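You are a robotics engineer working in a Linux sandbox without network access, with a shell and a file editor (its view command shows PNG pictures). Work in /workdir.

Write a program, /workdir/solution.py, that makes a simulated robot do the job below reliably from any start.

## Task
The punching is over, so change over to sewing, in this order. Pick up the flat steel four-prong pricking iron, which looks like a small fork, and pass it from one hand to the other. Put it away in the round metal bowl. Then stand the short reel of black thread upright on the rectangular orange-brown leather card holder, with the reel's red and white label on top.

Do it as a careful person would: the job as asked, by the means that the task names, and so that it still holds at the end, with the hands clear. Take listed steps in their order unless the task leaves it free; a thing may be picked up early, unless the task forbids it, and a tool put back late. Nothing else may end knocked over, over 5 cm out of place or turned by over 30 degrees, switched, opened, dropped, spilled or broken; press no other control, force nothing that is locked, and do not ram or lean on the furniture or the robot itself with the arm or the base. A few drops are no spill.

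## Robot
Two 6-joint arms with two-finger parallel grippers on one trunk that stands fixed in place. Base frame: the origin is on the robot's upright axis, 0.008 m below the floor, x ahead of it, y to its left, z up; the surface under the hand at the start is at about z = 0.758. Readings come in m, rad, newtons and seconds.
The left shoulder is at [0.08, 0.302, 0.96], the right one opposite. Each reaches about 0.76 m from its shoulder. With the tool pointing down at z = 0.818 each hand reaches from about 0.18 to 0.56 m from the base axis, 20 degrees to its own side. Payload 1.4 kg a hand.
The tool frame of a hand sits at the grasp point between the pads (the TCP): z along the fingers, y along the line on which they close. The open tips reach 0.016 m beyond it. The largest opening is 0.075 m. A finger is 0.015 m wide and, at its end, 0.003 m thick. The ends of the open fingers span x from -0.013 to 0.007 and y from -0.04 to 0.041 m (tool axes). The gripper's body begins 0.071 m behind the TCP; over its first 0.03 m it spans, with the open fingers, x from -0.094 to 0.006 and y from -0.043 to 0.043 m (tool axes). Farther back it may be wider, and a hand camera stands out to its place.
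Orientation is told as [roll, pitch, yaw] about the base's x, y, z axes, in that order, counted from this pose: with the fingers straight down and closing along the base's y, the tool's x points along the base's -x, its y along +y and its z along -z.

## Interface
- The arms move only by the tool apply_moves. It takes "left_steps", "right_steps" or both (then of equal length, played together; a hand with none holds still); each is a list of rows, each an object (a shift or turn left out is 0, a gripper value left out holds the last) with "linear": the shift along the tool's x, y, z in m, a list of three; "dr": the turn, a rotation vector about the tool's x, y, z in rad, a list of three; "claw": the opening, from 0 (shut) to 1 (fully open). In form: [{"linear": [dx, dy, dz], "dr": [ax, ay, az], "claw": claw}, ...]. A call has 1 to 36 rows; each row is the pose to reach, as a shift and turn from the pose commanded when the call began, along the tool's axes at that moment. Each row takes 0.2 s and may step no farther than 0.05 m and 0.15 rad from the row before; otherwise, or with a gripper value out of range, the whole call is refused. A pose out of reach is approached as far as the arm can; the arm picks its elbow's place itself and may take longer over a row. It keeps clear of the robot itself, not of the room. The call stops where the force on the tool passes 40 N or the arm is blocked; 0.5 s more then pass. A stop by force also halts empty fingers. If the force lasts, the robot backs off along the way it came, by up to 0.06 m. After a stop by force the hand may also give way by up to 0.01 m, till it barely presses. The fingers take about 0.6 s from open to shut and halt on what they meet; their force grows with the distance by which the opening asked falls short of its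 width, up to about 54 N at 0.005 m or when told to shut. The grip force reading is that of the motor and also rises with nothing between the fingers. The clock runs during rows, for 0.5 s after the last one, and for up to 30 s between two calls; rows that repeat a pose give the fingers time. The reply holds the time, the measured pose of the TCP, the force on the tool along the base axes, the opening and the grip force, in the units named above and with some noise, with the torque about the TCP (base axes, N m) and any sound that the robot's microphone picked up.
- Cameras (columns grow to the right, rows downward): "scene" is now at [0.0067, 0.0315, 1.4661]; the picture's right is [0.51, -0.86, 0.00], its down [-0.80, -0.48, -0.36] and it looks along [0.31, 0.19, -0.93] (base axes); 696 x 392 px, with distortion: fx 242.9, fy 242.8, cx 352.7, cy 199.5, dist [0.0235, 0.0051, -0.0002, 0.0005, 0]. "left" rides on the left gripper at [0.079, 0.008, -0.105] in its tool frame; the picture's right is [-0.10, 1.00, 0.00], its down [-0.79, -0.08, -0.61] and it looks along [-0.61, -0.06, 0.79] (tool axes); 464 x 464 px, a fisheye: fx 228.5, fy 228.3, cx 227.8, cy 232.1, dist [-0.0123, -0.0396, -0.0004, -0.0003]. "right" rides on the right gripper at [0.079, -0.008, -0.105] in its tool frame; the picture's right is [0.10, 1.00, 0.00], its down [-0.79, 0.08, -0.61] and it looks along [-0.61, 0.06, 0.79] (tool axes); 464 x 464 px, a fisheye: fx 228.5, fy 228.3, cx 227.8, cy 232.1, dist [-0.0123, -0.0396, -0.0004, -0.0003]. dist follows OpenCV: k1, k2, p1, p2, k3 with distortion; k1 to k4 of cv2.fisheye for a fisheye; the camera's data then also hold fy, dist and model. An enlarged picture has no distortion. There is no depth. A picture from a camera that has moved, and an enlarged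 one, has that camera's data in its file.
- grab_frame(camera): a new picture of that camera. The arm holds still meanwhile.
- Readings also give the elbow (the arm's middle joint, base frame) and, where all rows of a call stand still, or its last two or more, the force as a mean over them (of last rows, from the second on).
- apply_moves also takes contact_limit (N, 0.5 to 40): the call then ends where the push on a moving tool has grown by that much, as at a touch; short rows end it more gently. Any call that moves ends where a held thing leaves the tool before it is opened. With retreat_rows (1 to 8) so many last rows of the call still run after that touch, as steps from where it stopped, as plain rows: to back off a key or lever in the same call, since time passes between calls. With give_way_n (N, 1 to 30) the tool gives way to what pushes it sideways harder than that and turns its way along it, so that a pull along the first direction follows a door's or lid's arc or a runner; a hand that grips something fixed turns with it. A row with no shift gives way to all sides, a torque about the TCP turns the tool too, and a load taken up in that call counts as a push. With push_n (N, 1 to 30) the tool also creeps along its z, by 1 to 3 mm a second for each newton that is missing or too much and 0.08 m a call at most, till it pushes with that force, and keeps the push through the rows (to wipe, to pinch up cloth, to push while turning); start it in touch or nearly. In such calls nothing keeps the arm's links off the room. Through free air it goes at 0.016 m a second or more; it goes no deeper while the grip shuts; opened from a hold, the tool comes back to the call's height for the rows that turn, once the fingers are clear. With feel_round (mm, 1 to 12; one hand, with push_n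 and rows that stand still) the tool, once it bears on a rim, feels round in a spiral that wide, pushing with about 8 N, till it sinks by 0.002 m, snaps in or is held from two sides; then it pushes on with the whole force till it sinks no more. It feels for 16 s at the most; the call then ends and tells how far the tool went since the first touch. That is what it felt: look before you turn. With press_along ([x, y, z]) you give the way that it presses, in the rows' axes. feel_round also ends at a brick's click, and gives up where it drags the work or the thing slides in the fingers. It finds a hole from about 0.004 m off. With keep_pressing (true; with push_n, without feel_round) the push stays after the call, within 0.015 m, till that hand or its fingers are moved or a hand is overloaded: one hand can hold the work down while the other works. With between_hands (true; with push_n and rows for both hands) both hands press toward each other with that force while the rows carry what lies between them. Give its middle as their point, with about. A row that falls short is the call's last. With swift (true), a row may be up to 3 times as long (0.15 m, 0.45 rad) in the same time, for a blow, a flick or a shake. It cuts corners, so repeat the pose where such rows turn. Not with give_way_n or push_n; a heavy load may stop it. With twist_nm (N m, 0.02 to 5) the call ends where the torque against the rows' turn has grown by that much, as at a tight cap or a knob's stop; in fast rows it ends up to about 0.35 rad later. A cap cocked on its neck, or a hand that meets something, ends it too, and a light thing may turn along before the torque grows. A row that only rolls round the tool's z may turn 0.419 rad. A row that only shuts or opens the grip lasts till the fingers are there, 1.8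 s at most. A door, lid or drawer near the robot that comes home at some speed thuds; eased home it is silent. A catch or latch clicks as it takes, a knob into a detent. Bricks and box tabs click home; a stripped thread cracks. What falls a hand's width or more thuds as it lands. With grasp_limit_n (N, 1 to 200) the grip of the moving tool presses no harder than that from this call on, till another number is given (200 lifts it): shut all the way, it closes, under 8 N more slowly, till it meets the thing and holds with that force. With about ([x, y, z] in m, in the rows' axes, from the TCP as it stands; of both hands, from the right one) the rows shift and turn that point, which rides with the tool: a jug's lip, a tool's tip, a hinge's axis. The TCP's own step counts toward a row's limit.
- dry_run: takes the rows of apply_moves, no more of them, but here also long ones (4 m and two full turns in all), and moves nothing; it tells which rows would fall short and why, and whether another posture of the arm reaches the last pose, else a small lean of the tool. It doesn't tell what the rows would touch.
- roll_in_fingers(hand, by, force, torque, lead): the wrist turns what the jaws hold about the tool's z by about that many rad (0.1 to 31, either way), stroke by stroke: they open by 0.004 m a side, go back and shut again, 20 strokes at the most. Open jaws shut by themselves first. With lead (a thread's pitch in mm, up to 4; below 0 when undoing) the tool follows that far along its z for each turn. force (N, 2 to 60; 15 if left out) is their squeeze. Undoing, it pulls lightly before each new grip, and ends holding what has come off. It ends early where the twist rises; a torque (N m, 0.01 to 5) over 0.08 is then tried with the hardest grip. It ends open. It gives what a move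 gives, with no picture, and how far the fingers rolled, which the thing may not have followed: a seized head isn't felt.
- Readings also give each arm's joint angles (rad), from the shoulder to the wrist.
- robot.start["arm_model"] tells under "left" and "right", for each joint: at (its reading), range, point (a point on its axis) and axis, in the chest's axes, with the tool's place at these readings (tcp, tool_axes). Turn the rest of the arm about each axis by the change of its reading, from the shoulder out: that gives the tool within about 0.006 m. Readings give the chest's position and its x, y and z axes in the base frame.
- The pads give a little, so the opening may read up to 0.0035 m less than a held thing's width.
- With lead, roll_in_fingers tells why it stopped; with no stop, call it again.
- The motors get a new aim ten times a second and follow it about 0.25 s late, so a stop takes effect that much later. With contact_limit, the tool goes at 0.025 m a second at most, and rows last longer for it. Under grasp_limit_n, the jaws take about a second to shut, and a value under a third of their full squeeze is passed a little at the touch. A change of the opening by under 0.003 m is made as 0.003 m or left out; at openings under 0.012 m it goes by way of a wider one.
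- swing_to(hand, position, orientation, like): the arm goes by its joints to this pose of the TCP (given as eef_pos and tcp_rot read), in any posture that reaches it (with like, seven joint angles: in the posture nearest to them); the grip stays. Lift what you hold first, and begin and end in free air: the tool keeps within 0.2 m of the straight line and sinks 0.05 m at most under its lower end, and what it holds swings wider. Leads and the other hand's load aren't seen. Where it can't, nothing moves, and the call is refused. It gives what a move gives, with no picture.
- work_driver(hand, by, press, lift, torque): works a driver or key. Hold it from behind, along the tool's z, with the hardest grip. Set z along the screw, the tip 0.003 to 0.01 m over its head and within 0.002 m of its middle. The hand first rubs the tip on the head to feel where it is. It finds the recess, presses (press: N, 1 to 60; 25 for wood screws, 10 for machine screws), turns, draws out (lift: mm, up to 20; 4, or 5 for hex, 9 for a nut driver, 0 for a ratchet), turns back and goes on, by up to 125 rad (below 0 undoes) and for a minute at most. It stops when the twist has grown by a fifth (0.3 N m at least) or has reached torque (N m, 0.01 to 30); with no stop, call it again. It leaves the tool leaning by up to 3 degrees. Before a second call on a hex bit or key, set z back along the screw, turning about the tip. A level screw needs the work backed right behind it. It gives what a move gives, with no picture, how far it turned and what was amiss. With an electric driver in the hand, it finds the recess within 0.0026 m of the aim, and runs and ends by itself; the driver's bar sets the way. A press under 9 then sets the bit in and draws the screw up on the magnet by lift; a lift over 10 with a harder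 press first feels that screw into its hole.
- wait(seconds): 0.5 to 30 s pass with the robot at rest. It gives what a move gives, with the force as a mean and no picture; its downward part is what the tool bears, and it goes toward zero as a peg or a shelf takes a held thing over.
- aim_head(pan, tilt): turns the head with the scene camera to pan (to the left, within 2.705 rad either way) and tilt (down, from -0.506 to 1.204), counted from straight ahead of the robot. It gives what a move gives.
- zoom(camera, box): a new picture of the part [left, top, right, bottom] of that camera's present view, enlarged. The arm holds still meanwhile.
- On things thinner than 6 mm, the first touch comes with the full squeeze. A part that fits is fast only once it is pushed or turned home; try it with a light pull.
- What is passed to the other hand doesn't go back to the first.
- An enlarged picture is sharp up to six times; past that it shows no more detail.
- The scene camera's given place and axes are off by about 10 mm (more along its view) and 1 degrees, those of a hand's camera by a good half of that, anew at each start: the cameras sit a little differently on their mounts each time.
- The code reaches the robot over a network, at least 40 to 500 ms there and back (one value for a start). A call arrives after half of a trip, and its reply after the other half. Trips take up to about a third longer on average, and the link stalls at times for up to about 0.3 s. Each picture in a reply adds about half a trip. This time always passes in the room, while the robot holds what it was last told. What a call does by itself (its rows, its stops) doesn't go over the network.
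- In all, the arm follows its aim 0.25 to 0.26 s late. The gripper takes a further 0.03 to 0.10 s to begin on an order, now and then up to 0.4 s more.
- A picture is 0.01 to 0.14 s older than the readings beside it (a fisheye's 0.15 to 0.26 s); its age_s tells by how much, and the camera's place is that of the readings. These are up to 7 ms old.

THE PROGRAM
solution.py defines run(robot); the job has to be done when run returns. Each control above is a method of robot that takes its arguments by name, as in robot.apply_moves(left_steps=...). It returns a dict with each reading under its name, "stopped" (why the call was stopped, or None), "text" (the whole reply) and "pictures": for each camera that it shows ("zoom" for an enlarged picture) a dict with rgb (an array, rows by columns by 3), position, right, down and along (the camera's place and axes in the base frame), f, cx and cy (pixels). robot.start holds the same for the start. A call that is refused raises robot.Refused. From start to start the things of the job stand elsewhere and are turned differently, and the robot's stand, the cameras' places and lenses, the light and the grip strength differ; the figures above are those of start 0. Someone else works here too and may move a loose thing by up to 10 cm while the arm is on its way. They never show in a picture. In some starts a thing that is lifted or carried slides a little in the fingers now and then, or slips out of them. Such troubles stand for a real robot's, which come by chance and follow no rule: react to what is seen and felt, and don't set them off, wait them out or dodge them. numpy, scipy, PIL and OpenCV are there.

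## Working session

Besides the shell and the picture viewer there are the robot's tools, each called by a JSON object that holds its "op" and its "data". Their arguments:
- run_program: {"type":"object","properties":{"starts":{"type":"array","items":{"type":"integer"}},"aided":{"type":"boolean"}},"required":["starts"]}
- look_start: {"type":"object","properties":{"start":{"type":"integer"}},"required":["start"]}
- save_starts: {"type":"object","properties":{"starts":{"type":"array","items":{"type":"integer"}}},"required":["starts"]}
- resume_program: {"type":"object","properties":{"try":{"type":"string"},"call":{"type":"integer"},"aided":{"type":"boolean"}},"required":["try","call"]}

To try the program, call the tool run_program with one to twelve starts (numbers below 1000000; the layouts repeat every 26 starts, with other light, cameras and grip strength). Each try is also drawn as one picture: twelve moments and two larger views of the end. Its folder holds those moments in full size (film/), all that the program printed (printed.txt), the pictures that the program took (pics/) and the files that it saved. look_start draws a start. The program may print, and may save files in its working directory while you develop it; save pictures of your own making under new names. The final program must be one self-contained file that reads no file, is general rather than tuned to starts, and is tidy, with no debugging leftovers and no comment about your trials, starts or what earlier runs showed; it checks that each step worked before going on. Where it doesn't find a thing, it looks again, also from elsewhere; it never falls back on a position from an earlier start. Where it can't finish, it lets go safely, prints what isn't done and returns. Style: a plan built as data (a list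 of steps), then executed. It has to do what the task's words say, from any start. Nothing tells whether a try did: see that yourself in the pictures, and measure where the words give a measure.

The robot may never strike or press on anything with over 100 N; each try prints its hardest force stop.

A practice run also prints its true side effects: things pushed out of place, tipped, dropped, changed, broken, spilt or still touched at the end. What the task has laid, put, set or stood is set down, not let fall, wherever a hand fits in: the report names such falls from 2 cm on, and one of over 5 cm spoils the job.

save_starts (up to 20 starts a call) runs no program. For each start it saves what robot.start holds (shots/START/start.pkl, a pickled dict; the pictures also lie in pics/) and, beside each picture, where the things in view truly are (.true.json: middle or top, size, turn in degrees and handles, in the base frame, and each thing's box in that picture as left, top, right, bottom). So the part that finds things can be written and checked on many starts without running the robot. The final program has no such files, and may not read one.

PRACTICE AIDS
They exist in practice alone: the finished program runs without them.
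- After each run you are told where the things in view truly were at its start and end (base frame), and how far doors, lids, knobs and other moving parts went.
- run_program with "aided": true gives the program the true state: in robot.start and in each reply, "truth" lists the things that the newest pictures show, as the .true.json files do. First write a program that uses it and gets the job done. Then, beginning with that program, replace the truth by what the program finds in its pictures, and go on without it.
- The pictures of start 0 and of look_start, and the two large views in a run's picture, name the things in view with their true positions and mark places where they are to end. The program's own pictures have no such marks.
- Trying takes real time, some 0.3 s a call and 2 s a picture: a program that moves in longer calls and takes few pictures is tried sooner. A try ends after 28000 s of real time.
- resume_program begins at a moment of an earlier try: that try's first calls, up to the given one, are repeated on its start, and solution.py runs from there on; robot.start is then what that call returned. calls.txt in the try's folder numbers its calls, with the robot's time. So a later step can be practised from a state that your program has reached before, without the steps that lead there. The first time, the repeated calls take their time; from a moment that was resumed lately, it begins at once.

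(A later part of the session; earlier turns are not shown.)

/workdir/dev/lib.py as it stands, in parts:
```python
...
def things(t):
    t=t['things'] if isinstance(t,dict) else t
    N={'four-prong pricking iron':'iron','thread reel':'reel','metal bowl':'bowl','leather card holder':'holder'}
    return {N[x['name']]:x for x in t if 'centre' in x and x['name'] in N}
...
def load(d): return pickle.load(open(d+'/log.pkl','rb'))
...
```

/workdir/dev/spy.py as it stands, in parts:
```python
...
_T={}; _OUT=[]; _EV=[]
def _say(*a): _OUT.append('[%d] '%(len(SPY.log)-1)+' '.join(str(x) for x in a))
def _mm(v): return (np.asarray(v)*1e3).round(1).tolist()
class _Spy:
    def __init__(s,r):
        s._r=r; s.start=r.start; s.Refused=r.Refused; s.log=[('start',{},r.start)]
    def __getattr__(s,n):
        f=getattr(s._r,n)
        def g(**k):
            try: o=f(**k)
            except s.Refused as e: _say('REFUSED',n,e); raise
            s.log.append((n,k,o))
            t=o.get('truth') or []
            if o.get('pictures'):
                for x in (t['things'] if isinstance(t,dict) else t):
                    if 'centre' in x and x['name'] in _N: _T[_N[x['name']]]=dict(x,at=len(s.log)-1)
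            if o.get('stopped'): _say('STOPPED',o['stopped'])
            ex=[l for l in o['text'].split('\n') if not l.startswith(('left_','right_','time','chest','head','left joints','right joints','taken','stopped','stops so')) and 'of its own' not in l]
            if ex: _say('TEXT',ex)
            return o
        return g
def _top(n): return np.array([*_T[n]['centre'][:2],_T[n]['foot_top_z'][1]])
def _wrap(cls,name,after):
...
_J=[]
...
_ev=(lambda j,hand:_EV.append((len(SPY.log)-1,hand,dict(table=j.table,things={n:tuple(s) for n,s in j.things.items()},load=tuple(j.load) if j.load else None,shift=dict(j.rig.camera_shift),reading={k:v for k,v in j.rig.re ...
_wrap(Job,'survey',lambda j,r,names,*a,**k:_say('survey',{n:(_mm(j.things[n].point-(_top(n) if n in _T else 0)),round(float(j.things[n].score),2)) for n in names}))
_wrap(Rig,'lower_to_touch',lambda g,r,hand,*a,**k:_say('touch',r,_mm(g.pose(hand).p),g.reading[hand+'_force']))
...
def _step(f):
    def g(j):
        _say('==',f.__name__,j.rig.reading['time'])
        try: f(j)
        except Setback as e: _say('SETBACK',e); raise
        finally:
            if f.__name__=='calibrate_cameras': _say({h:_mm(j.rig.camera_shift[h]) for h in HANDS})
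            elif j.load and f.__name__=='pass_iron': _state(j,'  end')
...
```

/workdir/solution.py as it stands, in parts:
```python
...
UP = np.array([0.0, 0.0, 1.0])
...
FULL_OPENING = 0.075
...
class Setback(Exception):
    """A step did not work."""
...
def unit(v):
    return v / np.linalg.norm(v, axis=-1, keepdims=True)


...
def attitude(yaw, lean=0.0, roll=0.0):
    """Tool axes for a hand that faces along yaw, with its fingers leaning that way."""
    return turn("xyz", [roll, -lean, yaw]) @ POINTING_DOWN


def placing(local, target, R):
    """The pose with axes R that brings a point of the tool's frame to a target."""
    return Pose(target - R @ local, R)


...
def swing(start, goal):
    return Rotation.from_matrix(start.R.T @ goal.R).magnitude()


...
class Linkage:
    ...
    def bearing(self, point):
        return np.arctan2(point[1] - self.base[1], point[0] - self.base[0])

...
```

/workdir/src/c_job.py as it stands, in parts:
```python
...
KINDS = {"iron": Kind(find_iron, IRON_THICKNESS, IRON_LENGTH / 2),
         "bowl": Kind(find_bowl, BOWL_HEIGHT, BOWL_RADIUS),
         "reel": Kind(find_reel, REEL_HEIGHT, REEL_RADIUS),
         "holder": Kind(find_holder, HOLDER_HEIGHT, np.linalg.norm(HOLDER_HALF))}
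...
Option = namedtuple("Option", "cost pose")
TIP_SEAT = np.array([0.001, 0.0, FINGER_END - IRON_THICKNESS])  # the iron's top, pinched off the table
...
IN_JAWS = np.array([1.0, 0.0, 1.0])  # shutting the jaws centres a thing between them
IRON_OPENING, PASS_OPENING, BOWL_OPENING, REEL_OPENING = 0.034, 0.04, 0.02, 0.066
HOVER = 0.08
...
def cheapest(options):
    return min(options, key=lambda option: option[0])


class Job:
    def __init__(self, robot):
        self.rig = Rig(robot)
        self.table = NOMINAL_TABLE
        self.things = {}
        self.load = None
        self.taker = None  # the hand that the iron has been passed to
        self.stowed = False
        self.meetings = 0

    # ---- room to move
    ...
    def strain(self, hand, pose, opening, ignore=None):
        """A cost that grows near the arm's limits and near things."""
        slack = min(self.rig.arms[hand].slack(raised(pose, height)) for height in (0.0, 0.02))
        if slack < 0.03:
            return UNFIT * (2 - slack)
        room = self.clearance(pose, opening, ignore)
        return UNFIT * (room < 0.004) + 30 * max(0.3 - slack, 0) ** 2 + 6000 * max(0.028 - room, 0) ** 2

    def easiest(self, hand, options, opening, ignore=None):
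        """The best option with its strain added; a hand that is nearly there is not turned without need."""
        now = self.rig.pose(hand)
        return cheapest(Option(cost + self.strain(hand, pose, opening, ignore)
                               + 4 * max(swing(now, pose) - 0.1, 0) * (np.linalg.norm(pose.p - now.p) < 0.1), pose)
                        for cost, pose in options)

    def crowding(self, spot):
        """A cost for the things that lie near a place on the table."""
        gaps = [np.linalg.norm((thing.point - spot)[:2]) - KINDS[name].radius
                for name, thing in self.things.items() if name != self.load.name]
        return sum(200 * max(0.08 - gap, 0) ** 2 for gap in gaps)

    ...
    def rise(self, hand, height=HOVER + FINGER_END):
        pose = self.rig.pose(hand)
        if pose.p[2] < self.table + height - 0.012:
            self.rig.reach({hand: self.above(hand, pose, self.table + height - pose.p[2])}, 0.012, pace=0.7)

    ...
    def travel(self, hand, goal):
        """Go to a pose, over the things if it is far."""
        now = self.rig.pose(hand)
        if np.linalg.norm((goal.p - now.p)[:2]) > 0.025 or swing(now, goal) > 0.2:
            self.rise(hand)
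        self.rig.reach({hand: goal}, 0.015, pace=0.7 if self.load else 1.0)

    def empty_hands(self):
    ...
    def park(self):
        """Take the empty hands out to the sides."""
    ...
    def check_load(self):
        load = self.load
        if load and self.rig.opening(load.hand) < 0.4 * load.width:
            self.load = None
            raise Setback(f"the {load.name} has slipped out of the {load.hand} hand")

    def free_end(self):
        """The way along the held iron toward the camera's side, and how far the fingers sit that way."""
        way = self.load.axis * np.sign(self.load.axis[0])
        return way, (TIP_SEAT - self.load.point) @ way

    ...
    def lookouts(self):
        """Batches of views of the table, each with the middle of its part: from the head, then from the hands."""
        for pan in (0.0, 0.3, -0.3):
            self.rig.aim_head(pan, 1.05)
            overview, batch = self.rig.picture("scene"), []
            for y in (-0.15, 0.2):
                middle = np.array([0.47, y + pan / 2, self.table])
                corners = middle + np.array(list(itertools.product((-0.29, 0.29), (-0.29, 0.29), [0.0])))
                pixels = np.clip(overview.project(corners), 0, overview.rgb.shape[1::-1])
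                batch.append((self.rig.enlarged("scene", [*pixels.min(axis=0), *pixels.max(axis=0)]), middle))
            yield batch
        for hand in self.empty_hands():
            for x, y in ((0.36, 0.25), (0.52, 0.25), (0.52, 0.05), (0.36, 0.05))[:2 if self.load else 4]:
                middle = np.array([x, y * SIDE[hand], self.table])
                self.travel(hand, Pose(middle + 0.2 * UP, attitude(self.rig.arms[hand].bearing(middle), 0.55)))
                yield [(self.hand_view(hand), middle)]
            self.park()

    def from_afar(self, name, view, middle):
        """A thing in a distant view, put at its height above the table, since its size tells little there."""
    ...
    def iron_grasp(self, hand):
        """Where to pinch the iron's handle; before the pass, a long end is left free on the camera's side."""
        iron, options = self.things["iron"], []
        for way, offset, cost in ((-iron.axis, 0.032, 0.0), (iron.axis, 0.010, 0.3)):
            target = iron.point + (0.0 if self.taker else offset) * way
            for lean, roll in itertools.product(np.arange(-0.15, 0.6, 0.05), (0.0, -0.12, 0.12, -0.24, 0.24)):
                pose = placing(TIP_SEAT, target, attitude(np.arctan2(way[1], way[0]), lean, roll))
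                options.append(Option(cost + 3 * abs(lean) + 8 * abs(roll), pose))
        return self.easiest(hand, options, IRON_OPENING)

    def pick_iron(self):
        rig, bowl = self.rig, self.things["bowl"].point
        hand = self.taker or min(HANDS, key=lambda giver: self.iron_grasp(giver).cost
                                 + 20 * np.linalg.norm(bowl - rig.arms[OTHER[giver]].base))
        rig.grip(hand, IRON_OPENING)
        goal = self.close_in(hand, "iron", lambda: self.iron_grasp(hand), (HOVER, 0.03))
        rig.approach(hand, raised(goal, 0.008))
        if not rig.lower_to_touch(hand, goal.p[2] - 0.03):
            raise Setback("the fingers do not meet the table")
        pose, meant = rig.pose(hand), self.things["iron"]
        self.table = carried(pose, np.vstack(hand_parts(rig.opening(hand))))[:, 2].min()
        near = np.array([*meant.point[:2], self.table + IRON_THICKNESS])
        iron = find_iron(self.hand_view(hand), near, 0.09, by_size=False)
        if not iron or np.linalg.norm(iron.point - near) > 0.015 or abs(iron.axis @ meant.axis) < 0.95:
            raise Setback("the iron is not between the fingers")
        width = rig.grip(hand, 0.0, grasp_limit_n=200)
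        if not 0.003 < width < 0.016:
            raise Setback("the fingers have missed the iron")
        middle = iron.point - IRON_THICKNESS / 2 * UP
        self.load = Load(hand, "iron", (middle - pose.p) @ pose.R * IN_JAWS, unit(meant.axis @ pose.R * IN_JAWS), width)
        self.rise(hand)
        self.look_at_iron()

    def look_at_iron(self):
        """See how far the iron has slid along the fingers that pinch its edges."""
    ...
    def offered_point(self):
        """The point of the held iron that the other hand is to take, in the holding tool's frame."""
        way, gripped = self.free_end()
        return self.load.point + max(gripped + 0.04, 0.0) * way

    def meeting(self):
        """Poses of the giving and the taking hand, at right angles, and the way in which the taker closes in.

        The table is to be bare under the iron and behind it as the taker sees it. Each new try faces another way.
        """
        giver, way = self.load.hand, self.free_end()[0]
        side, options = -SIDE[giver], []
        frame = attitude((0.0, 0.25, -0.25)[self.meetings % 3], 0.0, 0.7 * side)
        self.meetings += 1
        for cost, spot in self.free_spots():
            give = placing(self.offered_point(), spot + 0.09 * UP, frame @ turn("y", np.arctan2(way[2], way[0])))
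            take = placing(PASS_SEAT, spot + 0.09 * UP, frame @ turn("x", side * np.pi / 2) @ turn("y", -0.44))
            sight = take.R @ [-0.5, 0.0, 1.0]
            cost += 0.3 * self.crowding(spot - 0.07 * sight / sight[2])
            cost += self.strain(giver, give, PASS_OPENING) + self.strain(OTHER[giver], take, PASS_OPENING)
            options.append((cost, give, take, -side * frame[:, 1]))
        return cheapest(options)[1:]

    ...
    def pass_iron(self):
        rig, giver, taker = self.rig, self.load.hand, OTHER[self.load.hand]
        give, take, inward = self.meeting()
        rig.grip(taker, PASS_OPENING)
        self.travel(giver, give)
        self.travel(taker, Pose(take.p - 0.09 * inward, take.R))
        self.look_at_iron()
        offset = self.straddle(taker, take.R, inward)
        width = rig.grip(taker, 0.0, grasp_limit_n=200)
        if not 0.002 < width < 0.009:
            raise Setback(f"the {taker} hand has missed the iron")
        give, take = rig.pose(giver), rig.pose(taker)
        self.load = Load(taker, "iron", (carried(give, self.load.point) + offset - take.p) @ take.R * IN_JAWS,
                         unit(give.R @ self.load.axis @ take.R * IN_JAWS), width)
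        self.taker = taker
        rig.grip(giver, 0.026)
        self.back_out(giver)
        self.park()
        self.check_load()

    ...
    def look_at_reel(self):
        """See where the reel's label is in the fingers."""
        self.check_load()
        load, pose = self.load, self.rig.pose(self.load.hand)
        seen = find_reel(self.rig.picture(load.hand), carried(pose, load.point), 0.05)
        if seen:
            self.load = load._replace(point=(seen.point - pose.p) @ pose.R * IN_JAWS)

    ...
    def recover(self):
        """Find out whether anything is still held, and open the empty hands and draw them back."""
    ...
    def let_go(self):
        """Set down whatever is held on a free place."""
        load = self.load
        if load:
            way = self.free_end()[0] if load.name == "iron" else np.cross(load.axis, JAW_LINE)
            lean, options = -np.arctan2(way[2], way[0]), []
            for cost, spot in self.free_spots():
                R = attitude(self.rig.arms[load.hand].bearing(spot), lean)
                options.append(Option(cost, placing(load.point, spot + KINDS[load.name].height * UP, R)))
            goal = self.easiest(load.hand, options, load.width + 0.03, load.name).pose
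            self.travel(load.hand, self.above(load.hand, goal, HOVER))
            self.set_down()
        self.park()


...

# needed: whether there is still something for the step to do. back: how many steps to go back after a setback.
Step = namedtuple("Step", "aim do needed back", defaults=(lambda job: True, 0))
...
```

View /workdir/dev/v.png

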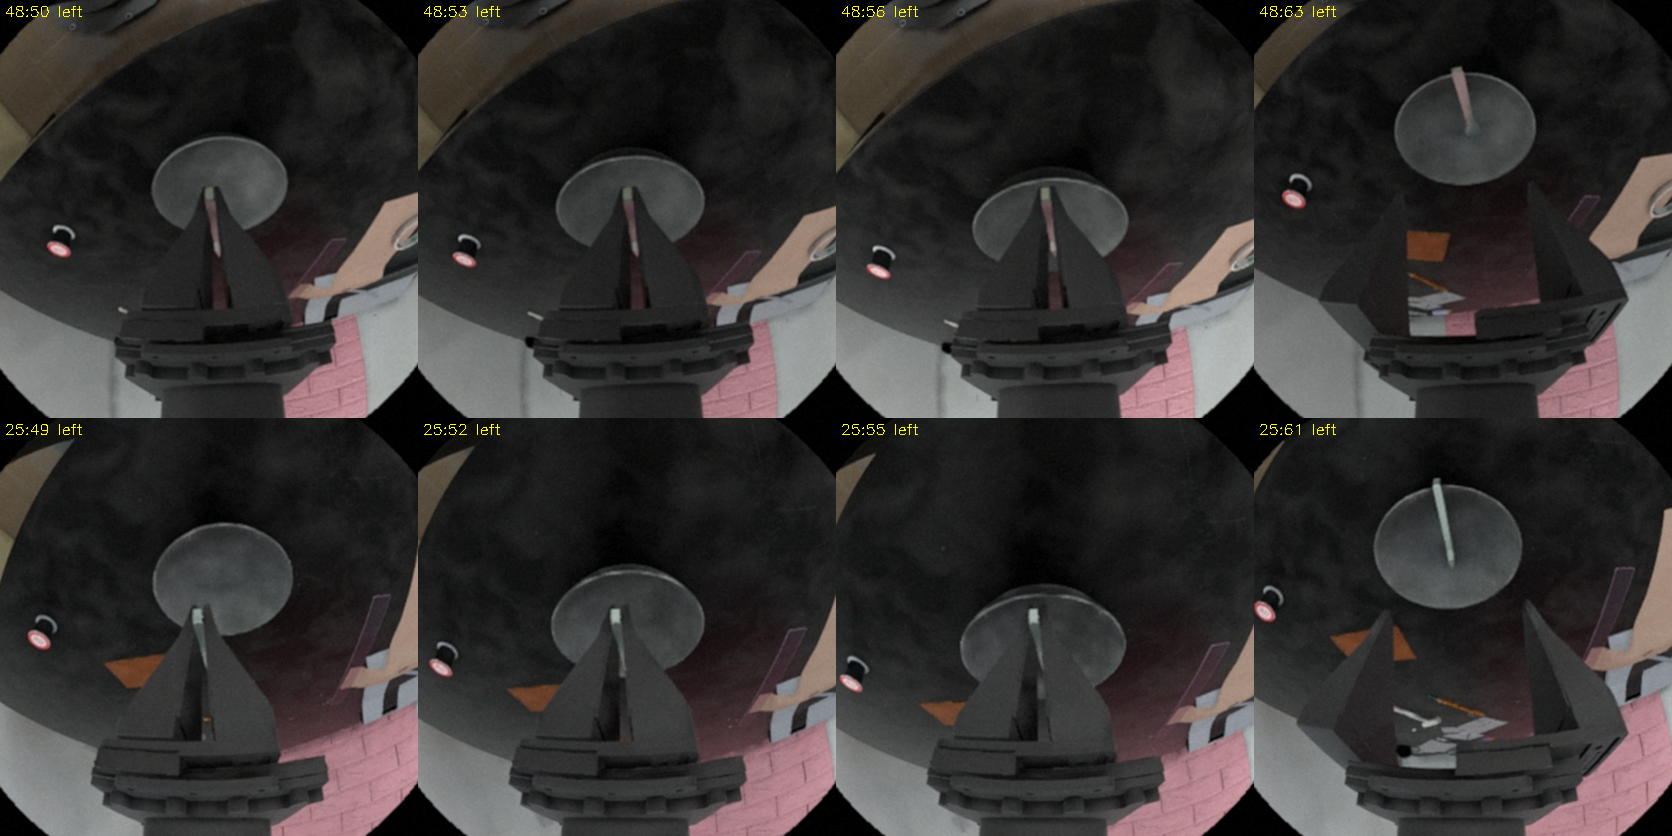

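```bash
cd /workdir && cp -r src src_011 && python3 - <<'E'
import re
p='src/c_job.py'; s=open(p).read()
def rep(a,b):
    global s
    assert s.count(a)==1,(s.count(a),a)
    s=s.replace(a,b)
rep('''IRON_OPENING, PASS_OPENING,''','''IRON_HOLDS = {-0.032: 0.0, 0.010: 0.3, -0.010: 0.5, 0.035: 0.9}  # places from its middle toward the prongs: costs
IRON_OPENING, PASS_OPENING,''')
rep('''        self.meetings = 0
''','''        self.meetings = 0  # tries at passing the iron
        self.offers = 0  # those of them with the present grip
''')
rep('''        """The best option with its strain added; a hand that is nearly there is not turned without need."""
        now = self.rig.pose(hand)
        return cheapest(Option(cost + self.strain(hand, pose, opening, ignore)
                               + 4 * max(swing(now, pose) - 0.1, 0) * (np.linalg.norm(pose.p - now.p) < 0.1), pose)
                        for cost, pose in options)
''','''        """The best option with its strain added; a hand that is nearly there is not moved without need."""
        now = self.rig.pose(hand)
        there = min(np.linalg.norm(pose.p - now.p) for _, pose in options) < 0.1

        def detour(pose):
            return 4 * max(swing(now, pose) - 0.1, 0) + 20 * max(np.linalg.norm((pose.p - now.p)[:2]) - 0.01, 0)

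        return cheapest(Option(cost + self.strain(hand, pose, opening, ignore) + there * detour(pose), pose)
                        for cost, pose in options)
''')
rep('''        """Where to pinch the iron's handle; before the pass, a long end is left free on the camera's side."""
        iron, options = self.things["iron"], []
        for way, offset, cost in ((-iron.axis, 0.032, 0.0), (iron.axis, 0.010, 0.3)):
            target = iron.point + (0.0 if self.taker else offset) * way
            for lean, roll in itertools.product(np.arange(-0.15, 0.6, 0.05), (0.0, -0.12, 0.12, -0.24, 0.24)):
                pose = placing(TIP_SEAT, target, attitude(np.arctan2(way[1], way[0]), lean, roll))
                options.append(Option(cost + 3 * abs(lean) + 8 * abs(roll), pose))
''','''        """Where to pinch the iron; before the pass, its longer end is best left free on the camera's side."""
        iron, options = self.things["iron"], []
        for (place, cost), sense in itertools.product(IRON_HOLDS.items(), (-1, 1)):
            yaw = np.arctan2(sense * iron.axis[1], sense * iron.axis[0])
            cost += 3.0 * (sense * place < 0 and not self.taker)
            for lean, roll in itertools.product(np.arange(-0.15, 0.6, 0.05), (0.0, -0.12, 0.12, -0.24, 0.24)):
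                pose = placing(TIP_SEAT, iron.point + place * iron.axis, attitude(yaw, lean, roll))
                options.append(Option(cost + 3 * abs(lean) + 8 * abs(roll), pose))
''')
rep('''unit(meant.axis @ pose.R * IN_JAWS), width)
        self.rise(hand)
        self.look_at_iron()
''','''unit(meant.axis @ pose.R * IN_JAWS), width)
        self.offers = 0
        self.rise(hand)
''')
rep('''        self.meetings += 1
        for cost''','''        for cost''')
rep('''        give, take, inward = self.meeting()
''','''        way, gripped = self.free_end()
        if self.offers == 2 or abs(way[2]) > 0.32 or gripped > 0.003:
            self.let_go()
            raise Setback("the iron needed a better grip and has been set down")
        give, take, inward = self.meeting()
        self.meetings, self.offers = self.meetings + 1, self.offers + 1
''')
rep('''        self.park()
        self.check_load()
''','''        self.park()
''')
rep('''        self.rise(hand)
        self.look_at_reel()
''','''        self.rise(hand)
''')
rep('''                R = attitude(self.rig.arms[load.hand].bearing(spot), lean)
                options.append(Option(cost, placing(load.point, spot + KINDS[load.name].height * UP, R)))
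''','''                arm = self.rig.arms[load.hand]
                pose = placing(load.point, spot + KINDS[load.name].height * UP, attitude(arm.bearing(spot), lean))
                options.append(Option(cost + 2 * self.crowding(spot), pose))
''')
i=s.index('# needed: whether')
s=s[:i]+'''# do and check raise Setback. needed: whether the step has anything left to do. back: steps to repeat after a setback.
Step = namedtuple("Step", "aim do check needed back", defaults=(lambda job: None, lambda job: True, 0))
PLAN = [
    Step("calibrate the hands' cameras", Job.calibrate_cameras),
    Step("find the things", Job.find_things, needed=lambda job: not job.load),
    Step("pick up the pricking iron", Job.pick_iron, Job.look_at_iron, lambda job: not (job.load or job.stowed), 1),
    Step("pass the iron to the other hand", Job.pass_iron, Job.check_load, lambda job: not job.taker, 2),
    Step("put the iron in the bowl", Job.stow_iron, Job.check_iron, lambda job: not job.stowed, 3),
    Step("pick up the reel", Job.pick_reel, Job.look_at_reel, lambda job: not job.load),
    Step("stand the reel on the card holder", Job.stand_reel, Job.check_reel, back=1),
]
TRIES = 8


def run(robot):
    job, index, setbacks, shaken = Job(robot), 0, Counter(), False
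    while index < len(PLAN):
        step = PLAN[index]
        try:
            if shaken:
                job.recover()
            shaken = False
            if step.needed(job):
                step.do(job)
                step.check(job)
            index += 1
        except (Setback, robot.Refused) as trouble:
            print(f"Trying to {step.aim}: {trouble}.")
            setbacks[index] += 1
            if setbacks[index] == TRIES:
                break
            index -= 0 if shaken else step.back
            shaken = True
    if index < len(PLAN):
        try:
            job.recover()
            job.let_go()
        except (Setback, robot.Refused) as trouble:
            print(f"Trying to let go: {trouble}.")
        print("Not done: " + "; ".join(step.aim for step in PLAN[index:]) + ".")
'''
open(p,'w').write(s)

p='dev/spy.py'; s=open(p).read()
rep('''            try: o=f(**k)
''','''            try: o=_inject(f,k) if n=='apply_moves' else f(**k)
''')
rep('''class _Spy:''','''INJECT=[]; _NOW=[None]; _RNG=np.random.default_rng()
def _inject(f,k):
    j=_J[0] if _J else None
    if INJECT and j and j.load and INJECT[0]==_NOW[0] and len(k.get(j.load.hand+'_steps',[]))>=9 and 'push_n' not in k:
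        INJECT.pop(0); key=j.load.hand+'_steps'; rows=k[key]; m=int(_RNG.integers(2,len(rows)-2))
        rows=rows[:m]+[dict(r,claw=(j.load.width+0.008)/FULL_OPENING) for r in rows[m:m+3]]
        f(**{key:rows}); o=dict(f(**{key:[{'claw':0.0}]*3})); o['stopped']='practice drop'; return o
    return f(**k)
class _Spy:''')
rep('''        _say('==',f.__name__,j.rig.reading['time'])
''','''        _say('==',f.__name__,j.rig.reading['time']); _NOW[0]=f.__name__
''')
rep('''_wrap(Job,'survey',lambda j,r,names,*a,**k:_say('survey',{n:(_mm(j.things[n].point-(_top(n) if n in _T else 0)),round(float(j.things[n].score),2)) for n in names}))''',
'''_wrap(Job,'survey',lambda j,r,names,*a,**k:_say('survey',{n:(_mm(j.things[n].point-(_top(n) if n in _T else 0)),round(float(j.things[n].score),2)) for n in names},'TRUE',{n:(_T[n]['centre'],_T[n]['yaw'],_T[n]['tilt']) for n in names if n in _T and n in('iron','reel')}))''')
open(p,'w').write(s)
E
cat > dev/build.sh <<'E'
#!/bin/bash
# build.sh [python line appended to the practice build]
cd /workdir && cat src/*.py dev/spy.py > solution.py && echo "$1" >> solution.py && python3 -c "import ast;ast.parse(open('solution.py').read())"
E
chmod +x dev/build.sh; dev/build.sh "INJECT+=['pass_iron','stow_iron','stand_reel']"; python3 dev/feas.py | cut -c1-60,150-200 | head -8
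```

```text
0 r 0.3/0.3 [ 0.  0. 91.] butt meet [326.   1. 849.] [0.93, 
1 r 1.5/0.3 [  0.   0. -26.] butt meet [326. -99. 837.] [0.8.6s
2 r 2.2/0.3 [ 0.  0. 72.] butt meet [ 326. -149.  846.] [0.8.7s
3 r 291.2/0.3 [ 0.  0. 26.] butt meet [326.   1. 838.] [0.936s
4 r 3.8/0.0 [ 0.  0. 77.] prongs meet [326.   1. 834.] [0.937s
5 r 210.0/0.3 [ 0.  0. 35.] butt meet [366.  51. 834.] [0.957s
6 r 305.9/0.7 [  0. -11. -21.] prongs meet [ 326. -149.  843om 72 0.7s
7 r 6.4/0.3 [  0.   0. -32.] butt meet [ 326. -199.  836.] [3 0.6s
```

{"op": "run_program", "data": {"starts": [49,50,51,52,53,54,55,56,57,58,59,66], "aided": true}}

```text
start 49: the program ran to its end; ended at 291 s after 177 calls; force stops 0; side effects: pricking iron was dropped, not set down; four-prong pricking iron was let fall 6 cm into its place; picture: runs/013_start49/film.png
truly, at the start (base frame, m): four-prong pricking iron middle [0.396, -0.15, 0.744], turned 133.0 degrees; metal bowl top [0.395, 0.076, 0.743], turned -20.0 degrees; thread reel middle [0.485, -0.082, 0.757], turned 107.0 degrees; leather card holder middle [0.604, -0.14, 0.743], turned 115.0 degrees; metal bowl middle [0.395, 0.076, 0.762], turned -20.0 degrees
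truly, at the end (base frame, m): four-prong pricking iron middle [0.381, 0.088, 0.769], turned -20.0 degrees; metal bowl top [0.396, 0.076, 0.743], turned -20.0 degrees; thread reel middle [0.607, -0.141, 0.759], turned -177.0 degrees; leather card holder middle [0.605, -0.141, 0.743], turned 115.0 degrees; metal bowl middle [0.396, 0.076, 0.762], turned -20.0 degrees
Trying to pass the iron to the other hand: the move was stopped (practice drop).
Trying to put the iron in the bowl: the move was stopped (practice drop).
Trying to stand the reel on the card holder: the move was stopped (practice drop).

start 50: the program ran to its end; ended at 613 s after 346 calls; force stops 0; side effects: mallet was pushed out of place; picture: runs/013_start50/film.png
truly, at the start (base frame, m): four-prong pricking iron middle [0.252, -0.225, 0.756], turned -98.0 degrees; metal bowl top [0.437, 0.085, 0.756], turned -95.0 degrees; thread reel middle [0.273, -0.061, 0.769], turned 84.0 degrees; leather card holder middle [0.443, -0.058, 0.756], turned 77.0 degrees; metal bowl middle [0.437, 0.085, 0.775], turned -95.0 degrees
truly, at the end (base frame, m): four-prong pricking iron middle [0.455, 0.077, 0.781], turned -31.0 degrees; metal bowl top [0.438, 0.085, 0.756], turned -96.0 degrees; thread reel middle [0.444, -0.057, 0.772], turned 71.0 degrees; leather card holder middle [0.443, -0.058, 0.756], turned 77.0 degrees; mallet middle [0.354, -0.136, 0.762], turned -154.0 degrees; metal bowl middle [0.438, 0.085, 0.775], turned -96.0 degrees
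Trying to pass the iron to the other hand: the move was stopped (practice drop).
Trying to pick up the pricking iron: the iron is not between the fingers.
Trying to pick up the pricking iron: the iron is not between the fingers.
Trying to pick up the pricking iron: the iron is not between the fingers.
Trying to pass the iron to the other hand: the iron needed a better grip and has been set down.
Trying to pick up the pricking iron: the hand does not come to rest over the iron.
Trying to pass the iron to the other hand: the left hand does not see the offered iron.
Trying to put the iron in the bowl: the move was stopped (practice drop).
Trying to stand the reel on the card holder: the move was stopped (practice drop).

start 51: the program ran to its end; ended at 314 s after 190 calls; force stops 0; side effects: none; picture: runs/013_start51/film.png
truly, at the start (base frame, m): four-prong pricking iron middle [0.297, -0.262, 0.747], turned -157.0 degrees; metal bowl top [0.406, 0.137, 0.746], turned -50.0 degrees; thread reel middle [0.333, -0.092, 0.76], turned -96.0 degrees; leather card holder middle [0.494, -0.058, 0.746], turned 67.0 degrees; metal bowl middle [0.406, 0.137, 0.766], turned -50.0 degrees
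truly, at the end (base frame, m): four-prong pricking iron middle [0.388, 0.146, 0.773], turned 151.0 degrees; metal bowl top [0.407, 0.137, 0.746], turned -50.0 degrees; thread reel middle [0.489, -0.06, 0.763], turned -103.0 degrees; leather card holder middle [0.494, -0.058, 0.746], turned 67.0 degrees; metal bowl middle [0.407, 0.137, 0.766], turned -50.0 degrees; double-sided tape roll middle [0.621, 0.46, 0.753], turned -86.0 degrees
Trying to pass the iron to the other hand: the move was stopped (practice drop).
Trying to put the iron in the bowl: the move was stopped (practice drop).
Trying to stand the reel on the card holder: the move was stopped (practice drop).

start 52: the program ran to its end; ended at 360 s after 195 calls; force stops 0; side effects: none; picture: runs/013_start52/film.png
truly, at the start (base frame, m): four-prong pricking iron middle [0.346, -0.059, 0.758], turned -89.0 degrees; metal bowl top [0.361, 0.365, 0.757], turned -109.0 degrees; thread reel middle [0.374, 0.146, 0.771], turned -28.0 degrees; leather card holder middle [0.486, 0.102, 0.757], turned -155.0 degrees; metal bowl middle [0.361, 0.365, 0.777], turned -109.0 degrees; clear ruler middle [0.678, 0.31, 0.758], turned 156.0 degrees; lining cloth middle [0.668, 0.441, 0.762], its own corners [[0.489, 0.607, 0.756], [0.475, 0.448, 0.756], [0.755, 0.267, 0.757], [0.83, 0.478, 0.762]], 100% lying open; double-sided tape roll middle [0.596, 0.547, 0.764], turned -84.0 degrees
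truly, at the end (base frame, m): four-prong pricking iron middle [0.377, 0.367, 0.783], turned -171.0 degrees; metal bowl top [0.36, 0.365, 0.757], turned -109.0 degrees; thread reel middle [0.486, 0.1, 0.774], turned -26.0 degrees; leather card holder middle [0.486, 0.102, 0.757], turned -155.0 degrees; metal bowl middle [0.36, 0.365, 0.777], turned -109.0 degrees; double-sided tape roll middle [0.596, 0.547, 0.764], turned -84.0 degrees; lining cloth middle [0.668, 0.441, 0.762], its own corners [[0.489, 0.607, 0.756], [0.475, 0.448, 0.756], [0.755, 0.267, 0.757], [0.83, 0.478, 0.762]], 100% lying open
Trying to pass the iron to the other hand: the move was stopped (practice drop).
Trying to put the iron in the bowl: the move was stopped (practice drop).
Trying to stand the reel on the card holder: the move was stopped (practice drop).

start 53: the program ran to its end; ended at 328 s after 196 calls; force stops 0; side effects: none; picture: runs/013_start53/film.png
truly, at the start (base frame, m): four-prong pricking iron middle [0.319, -0.18, 0.76], turned 154.0 degrees; metal bowl top [0.443, 0.134, 0.759], turned -4.0 degrees; thread reel middle [0.357, -0.011, 0.773], turned -175.0 degrees; leather card holder middle [0.591, -0.065, 0.759], turned -100.0 degrees; metal bowl middle [0.443, 0.134, 0.779], turned -4.0 degrees
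truly, at the end (base frame, m): four-prong pricking iron middle [0.458, 0.123, 0.785], turned -28.0 degrees; metal bowl top [0.443, 0.134, 0.759], turned -4.0 degrees; thread reel middle [0.597, -0.064, 0.776], turned 146.0 degrees; leather card holder middle [0.591, -0.065, 0.759], turned -100.0 degrees; metal bowl middle [0.443, 0.134, 0.779], turned -4.0 degrees; double-sided tape roll middle [0.605, 0.486, 0.766], turned -83.0 degrees
Trying to pass the iron to the other hand: the move was stopped (practice drop).
Trying to put the iron in the bowl: the move was stopped (practice drop).
Trying to stand the reel on the card holder: the move was stopped (practice drop).

start 54: the program ran to its end; ended at 560 s after 404 calls; force stops 0; side effects: thread reel tipped; picture: runs/013_start54/film.png
truly, at the start (base frame, m): four-prong pricking iron middle [0.382, -0.155, 0.754], turned -108.0 degrees; metal bowl top [0.416, 0.24, 0.753], turned 148.0 degrees; thread reel middle [0.344, 0.072, 0.767], turned 34.0 degrees; leather card holder middle [0.431, -0.03, 0.753], turned 153.0 degrees; metal bowl middle [0.416, 0.24, 0.772], turned 148.0 degrees
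truly, at the end (base frame, m): four-prong pricking iron middle [0.396, 0.237, 0.779], turned -174.0 degrees; metal bowl top [0.417, 0.24, 0.753], turned 148.0 degrees; thread reel middle [0.4, 0.042, 0.769], turned 72.0 degrees; leather card holder middle [0.431, -0.03, 0.753], turned 153.0 degrees; metal bowl middle [0.417, 0.24, 0.772], turned 148.0 degrees
Trying to pass the iron to the other hand: the move was stopped (practice drop).
Trying to put the iron in the bowl: the move was stopped (practice drop).
Trying to stand the reel on the card holder: the move was stopped (practice drop).
Trying to pick up the reel: cannot find the reel.
Trying to pick up the reel: cannot find the reel.
Trying to pick up the reel: cannot find the reel.
Trying to pick up the reel: cannot find the reel.
Trying to pick up the reel: cannot find the reel.
Trying to pick up the reel: cannot find the reel.
Trying to pick up the reel: cannot find the reel.
Trying to pick up the reel: cannot find the reel.
Not done: pick up the reel; stand the reel on the card holder.

start 55: the program ran to its end; ended at 442 s after 275 calls; force stops 0; side effects: none; picture: runs/013_start55/film.png
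truly, at the start (base frame, m): four-prong pricking iron middle [0.38, -0.289, 0.748], turned -154.0 degrees; metal bowl top [0.369, 0.18, 0.747], turned -39.0 degrees; thread reel middle [0.299, -0.093, 0.76], turned -61.0 degrees; leather card holder middle [0.618, -0.049, 0.747], turned 17.0 degrees; metal bowl middle [0.369, 0.18, 0.766], turned -39.0 degrees
truly, at the end (base frame, m): four-prong pricking iron middle [0.354, 0.188, 0.773], turned -17.0 degrees; metal bowl top [0.37, 0.18, 0.747], turned -39.0 degrees; thread reel middle [0.621, -0.047, 0.763], turned -91.0 degrees; leather card holder middle [0.62, -0.048, 0.747], turned 18.0 degrees; metal bowl middle [0.37, 0.18, 0.766], turned -39.0 degrees; double-sided tape roll middle [0.656, 0.417, 0.754], turned -91.0 degrees
Trying to pick up the pricking iron: the move was stopped (stopped in row 9 (right hand): the held thing left the tool; the commanded pose is now the measured one).
Trying to pass the iron to the other hand: the move was stopped (practice drop).
Trying to pick up the pricking iron: the move was stopped (stopped in row 6 (right hand): the held thing left the tool; the commanded pose is now the measured one).
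Trying to put the iron in the bowl: the move was stopped (practice drop).
Trying to stand the reel on the card holder: the move was stopped (practice drop).

start 56: the program ran to its end; ended at 459 s after 235 calls; force stops 0; side effects: pricking iron was dropped, not set down; four-prong pricking iron was let fall 10 cm into its place; picture: runs/013_start56/film.png
truly, at the start (base frame, m): four-prong pricking iron middle [0.442, -0.168, 0.743], turned 77.0 degrees; metal bowl top [0.404, 0.186, 0.742], turned -97.0 degrees; thread reel middle [0.292, 0.127, 0.756], turned 66.0 degrees; leather card holder middle [0.511, 0.025, 0.742], turned 142.0 degrees; metal bowl middle [0.404, 0.186, 0.761], turned -97.0 degrees; clear ruler middle [0.695, 0.279, 0.743], turned 152.0 degrees
truly, at the end (base frame, m): four-prong pricking iron middle [0.358, 0.124, 0.743], turned -16.0 degrees; metal bowl top [0.404, 0.186, 0.742], turned -97.0 degrees; thread reel middle [0.293, 0.129, 0.756], turned 67.0 degrees; leather card holder middle [0.511, 0.025, 0.742], turned 142.0 degrees; metal bowl middle [0.404, 0.186, 0.761], turned -97.0 degrees; double-sided tape roll middle [0.63, 0.522, 0.749], turned -88.0 degrees
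Trying to pass the iron to the other hand: the move was stopped (practice drop).
Trying to put the iron in the bowl: the move was stopped (practice drop).
Trying to pick up the pricking iron: the left hand has no way to the iron.
Trying to pick up the pricking iron: the left hand has no way to the iron.
Trying to pick up the pricking iron: the left hand has no way to the iron.
Trying to pick up the pricking iron: the left hand has no way to the iron.
Trying to pick up the pricking iron: the left hand has no way to the iron.
Trying to pick up the pricking iron: the left hand has no way to the iron.
Trying to pick up the pricking iron: the left hand has no way to the iron.
Trying to pick up the pricking iron: the left hand has no way to the iron.
Not done: pick up the pricking iron; pass the iron to the other hand; put the iron in the bowl; pick up the reel; stand the reel on the card holder.

start 57: the program ran to its end; ended at 817 s after 536 calls; force stops 0; side effects: thread reel tipped; thread reel was dropped, not set down; picture: runs/013_start57/film.png
truly, at the start (base frame, m): four-prong pricking iron middle [0.313, -0.257, 0.754], turned -145.0 degrees; metal bowl top [0.458, 0.131, 0.753], turned 49.0 degrees; thread reel middle [0.29, 0.14, 0.767], turned -43.0 degrees; leather card holder middle [0.386, -0.08, 0.753], turned 127.0 degrees; metal bowl middle [0.458, 0.131, 0.773], turned 49.0 degrees
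truly, at the end (base frame, m): four-prong pricking iron middle [0.442, 0.138, 0.779], turned -23.0 degrees; metal bowl top [0.459, 0.133, 0.753], turned 49.0 degrees; thread reel middle [0.344, 0.032, 0.769], turned 32.0 degrees; leather card holder middle [0.385, -0.077, 0.753], turned 128.0 degrees; metal bowl middle [0.459, 0.133, 0.773], turned 49.0 degrees
Trying to pass the iron to the other hand: the move was stopped (practice drop).
Trying to pass the iron to the other hand: something holds the left hand back.
Trying to put the iron in the bowl: the move was stopped (practice drop).
Trying to pick up the pricking iron: something holds the left hand back.
Trying to pick up the pricking iron: the iron is not between the fingers.
Trying to pick up the pricking iron: the move was stopped (stopped in row 8 (left hand): the held thing left the tool; the commanded pose is now the measured one).
Trying to stand the reel on the card holder: the move was stopped (practice drop).
Trying to pick up the reel: cannot find the reel.
Trying to pick up the reel: cannot find the reel.
Trying to pick up the reel: cannot find the reel.
Trying to pick up the reel: cannot find the reel.
Trying to pick up the reel: cannot find the reel.
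Trying to pick up the reel: cannot find the reel.
Trying to pick up the reel: cannot find the reel.
Trying to pick up the reel: cannot find the reel.
Not done: pick up the reel; stand the reel on the card holder.

start 58: the program ran to its end; ended at 495 s after 263 calls; force stops 0; side effects: pricking iron was dropped, not set down; four-prong pricking iron was let fall 6 cm into its place; picture: runs/013_start58/film.png
truly, at the start (base frame, m): four-prong pricking iron middle [0.547, -0.276, 0.761], turned -21.0 degrees; metal bowl top [0.408, 0.135, 0.76], turned 129.0 degrees; thread reel middle [0.276, 0.04, 0.773], turned -117.0 degrees; leather card holder middle [0.468, -0.101, 0.76], turned 57.0 degrees; metal bowl middle [0.408, 0.135, 0.779], turned 129.0 degrees
truly, at the end (base frame, m): four-prong pricking iron middle [0.417, 0.12, 0.786], turned -82.0 degrees; metal bowl top [0.407, 0.137, 0.76], turned 126.0 degrees; thread reel middle [0.289, 0.043, 0.773], turned -98.0 degrees; leather card holder middle [0.468, -0.101, 0.76], turned 57.0 degrees; metal bowl middle [0.407, 0.137, 0.779], turned 126.0 degrees
Trying to pass the iron to the other hand: the move was stopped (practice drop).
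Trying to put the iron in the bowl: the move was stopped (practice drop).
Trying to pick up the reel: the fingers have missed the reel.
Trying to pick up the reel: the fingers have missed the reel.
Trying to pick up the reel: the fingers have missed the reel.
Trying to pick up the reel: the fingers have missed the reel.
Trying to pick up the reel: the fingers have missed the reel.
Trying to pick up the reel: the fingers have missed the reel.
Trying to pick up the reel: the fingers have missed the reel.
Trying to pick up the reel: the fingers have missed the reel.
Not done: pick up the reel; stand the reel on the card holder.

start 59: the program ran to its end; ended at 301 s after 173 calls; force stops 0; side effects: pricking iron was dropped, not set down; four-prong pricking iron was let fall 7 cm into its place; picture: runs/013_start59/film.png
truly, at the start (base frame, m): four-prong pricking iron middle [0.354, -0.273, 0.743], turned 148.0 degrees; metal bowl top [0.508, 0.079, 0.742], turned -2.0 degrees; thread reel middle [0.463, -0.018, 0.755], turned 146.0 degrees; leather card holder middle [0.499, -0.129, 0.742], turned -46.0 degrees; metal bowl middle [0.508, 0.079, 0.761], turned -2.0 degrees
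truly, at the end (base frame, m): four-prong pricking iron middle [0.492, 0.078, 0.767], turned -157.0 degrees; metal bowl top [0.51, 0.08, 0.742], turned -3.0 degrees; thread reel middle [0.499, -0.131, 0.758], turned 112.0 degrees; leather card holder middle [0.499, -0.129, 0.742], turned -46.0 degrees
Trying to pick up the pricking iron: the move was stopped (stopped in row 7 (right hand): the held thing left the tool; the commanded pose is now the measured one).
Trying to pass the iron to the other hand: the move was stopped (practice drop).
Trying to put the iron in the bowl: the move was stopped (practice drop).
Trying to stand the reel on the card holder: the move was stopped (practice drop).

start 66: the program ran to its end; ended at 3010 s after 1521 calls; force stops 0; side effects: thread reel tipped; thread reel was dropped, not set down; pricking iron was dropped, not set down; four-prong pricking iron was let fall 7 cm into its place; picture: runs/013_start66/film.png
truly, at the start (base frame, m): four-prong pricking iron middle [0.452, -0.146, 0.752], turned 21.0 degrees; metal bowl top [0.509, 0.039, 0.752], turned 121.0 degrees; thread reel middle [0.372, -0.061, 0.765], turned 42.0 degrees; leather card holder middle [0.652, 0.03, 0.752], turned 159.0 degrees; metal bowl middle [0.509, 0.039, 0.771], turned 121.0 degrees
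truly, at the end (base frame, m): four-prong pricking iron middle [0.494, 0.047, 0.777], turned -37.0 degrees; metal bowl top [0.51, 0.039, 0.752], turned 121.0 degrees; thread reel middle [0.526, -0.072, 0.767], turned 146.0 degrees; leather card holder middle [0.652, 0.03, 0.752], turned 159.0 degrees
Trying to pass the iron to the other hand: the move was stopped (practice drop).
Trying to put the iron in the bowl: the move was stopped (practice drop).
Trying to stand the reel on the card holder: the move was stopped (practice drop).
Trying to pick up the reel: the hand does not come to rest over the reel.
Trying to pick up the reel: the hand does not come to rest over the reel.
Trying to pick up the reel: the hand does not come to rest over the reel.
Trying to pick up the reel: the hand does not come to rest over the reel.
Trying to pick up the reel: the hand does not come to rest over the reel.
Trying to pick up the reel: the hand does not come to rest over the reel.
Trying to pick up the reel: the hand does not come to rest over the reel.
Trying to pick up the reel: the hand does not come to rest over the reel.
Not done: pick up the reel; stand the reel on the card holder.
```

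```bash
cd /workdir && sed -n '/== pick_reel/,$p' runs/013_start58/trace.txt | head -24 | cut -c1-250; sed -n 2,4p runs/013_start58/trace.txt | cut -c1-200
```

```text
[99] == pick_reel 184.7
[104] survey {reel: ([-7.3, -14.3, -0.5], 1.0), holder: ([-8.2, -17.9, -0.5], 1.0)} TRUE {reel: ([0.276, 0.04, 0.773], -117.0, 0)}
[107] glance right reel (at, [264.9, 22.8, 808.8], local, [19.3, 1.7, 56.4], score, 1.0) (err, [-11.1, -17.2, 20.8])
[110] glance right reel (at, [265.4, 24.5, 805.7], local, [9.5, -0.4, 34.8], score, 1.0) (err, [-10.6, -15.5, 17.7])
[113] glance right reel (at, [265.9, 25.9, 803.4], local, [0.0, 0.3, 10.5], score, 1.0) (err, [-10.1, -14.1, 15.4])
[115] grip right 0.0 -> 0.0 12.8
[115] SETBACK the fingers have missed the reel
[120] == pick_reel 226.9
[124] survey {reel: ([-12.9, -14.8, 15.4], 1.0), holder: ([-18.0, -15.3, 15.4], 1.0)} TRUE {reel: ([0.28, 0.04, 0.773], -109.0, 0)}
[127] glance right reel (at, [269.9, 23.8, 808.9], local, [20.5, -0.3, 71.7], score, 1.0) (err, [-10.1, -16.2, 20.9])
[130] glance right reel (at, [271.2, 24.4, 804.9], local, [11.7, -1.5, 35.9], score, 1.0) (err, [-8.8, -15.6, 16.9])
[133] glance right reel (at, [269.8, 24.1, 804.3], local, [2.5, 0.4, 8.8], score, 1.0) (err, [-10.2, -15.9, 16.3])
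[135] grip right 0.0 -> 0.0 11.5
[135] SETBACK the fingers have missed the reel
[140] == pick_reel 264.9
[144] survey {reel: ([-13.1, -14.5, 16.3], 1.0), holder: ([-18.6, -15.1, 16.3], 1.0)} TRUE {reel: ([0.281, 0.04, 0.773], -107.0, 0)}
[147] glance right reel (at, [271.1, 23.8, 808.4], local, [19.8, -0.3, 72.0], score, 1.0) (err, [-9.9, -16.2, 20.4])
[150] glance right reel (at, [271.4, 24.0, 805.8], local, [10.1, -1.6, 33.6], score, 1.0) (err, [-9.6, -16.0, 17.8])
[153] glance right reel (at, [270.9, 24.9, 804.1], local, [1.3, 0.5, 10.9], score, 1.0) (err, [-10.1, -15.1, 16.1])
[155] grip right 0.0 -> 0.0 18.0
[155] SETBACK the fingers have missed the reel
[160] == pick_reel 303.2
[164] survey {reel: ([-13.6, -14.9, 16.1], 1.0), holder: ([-18.5, -15.2, 16.1], 1.0)} TRUE {reel: ([0.283, 0.041, 0.773], -104.0, 0)}
[167] glance right reel (at, [273.3, 24.3, 808.1], local, [23.0, 0.2, 71.7], score, 1.0) (err, [-9.7, -16.7, 20.1])
[10] {left: [-3.4, 4.1, 3.6], right: [0.0, 0.0, 0.0]}
[10] == find_things 15.1
[15] survey {iron: ([-5.0, -23.4, -3.5], 0.98), bowl: ([-7.2, -15.1, -4.0], 0.81), reel: ([-7.0, -14.1, -3.0], 1.0), holder: ([-6.9, -18.2, -3.0], 1.0)} TRUE {iron: ([0.547, -0.276, 0.761], -21.0, 0),
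```

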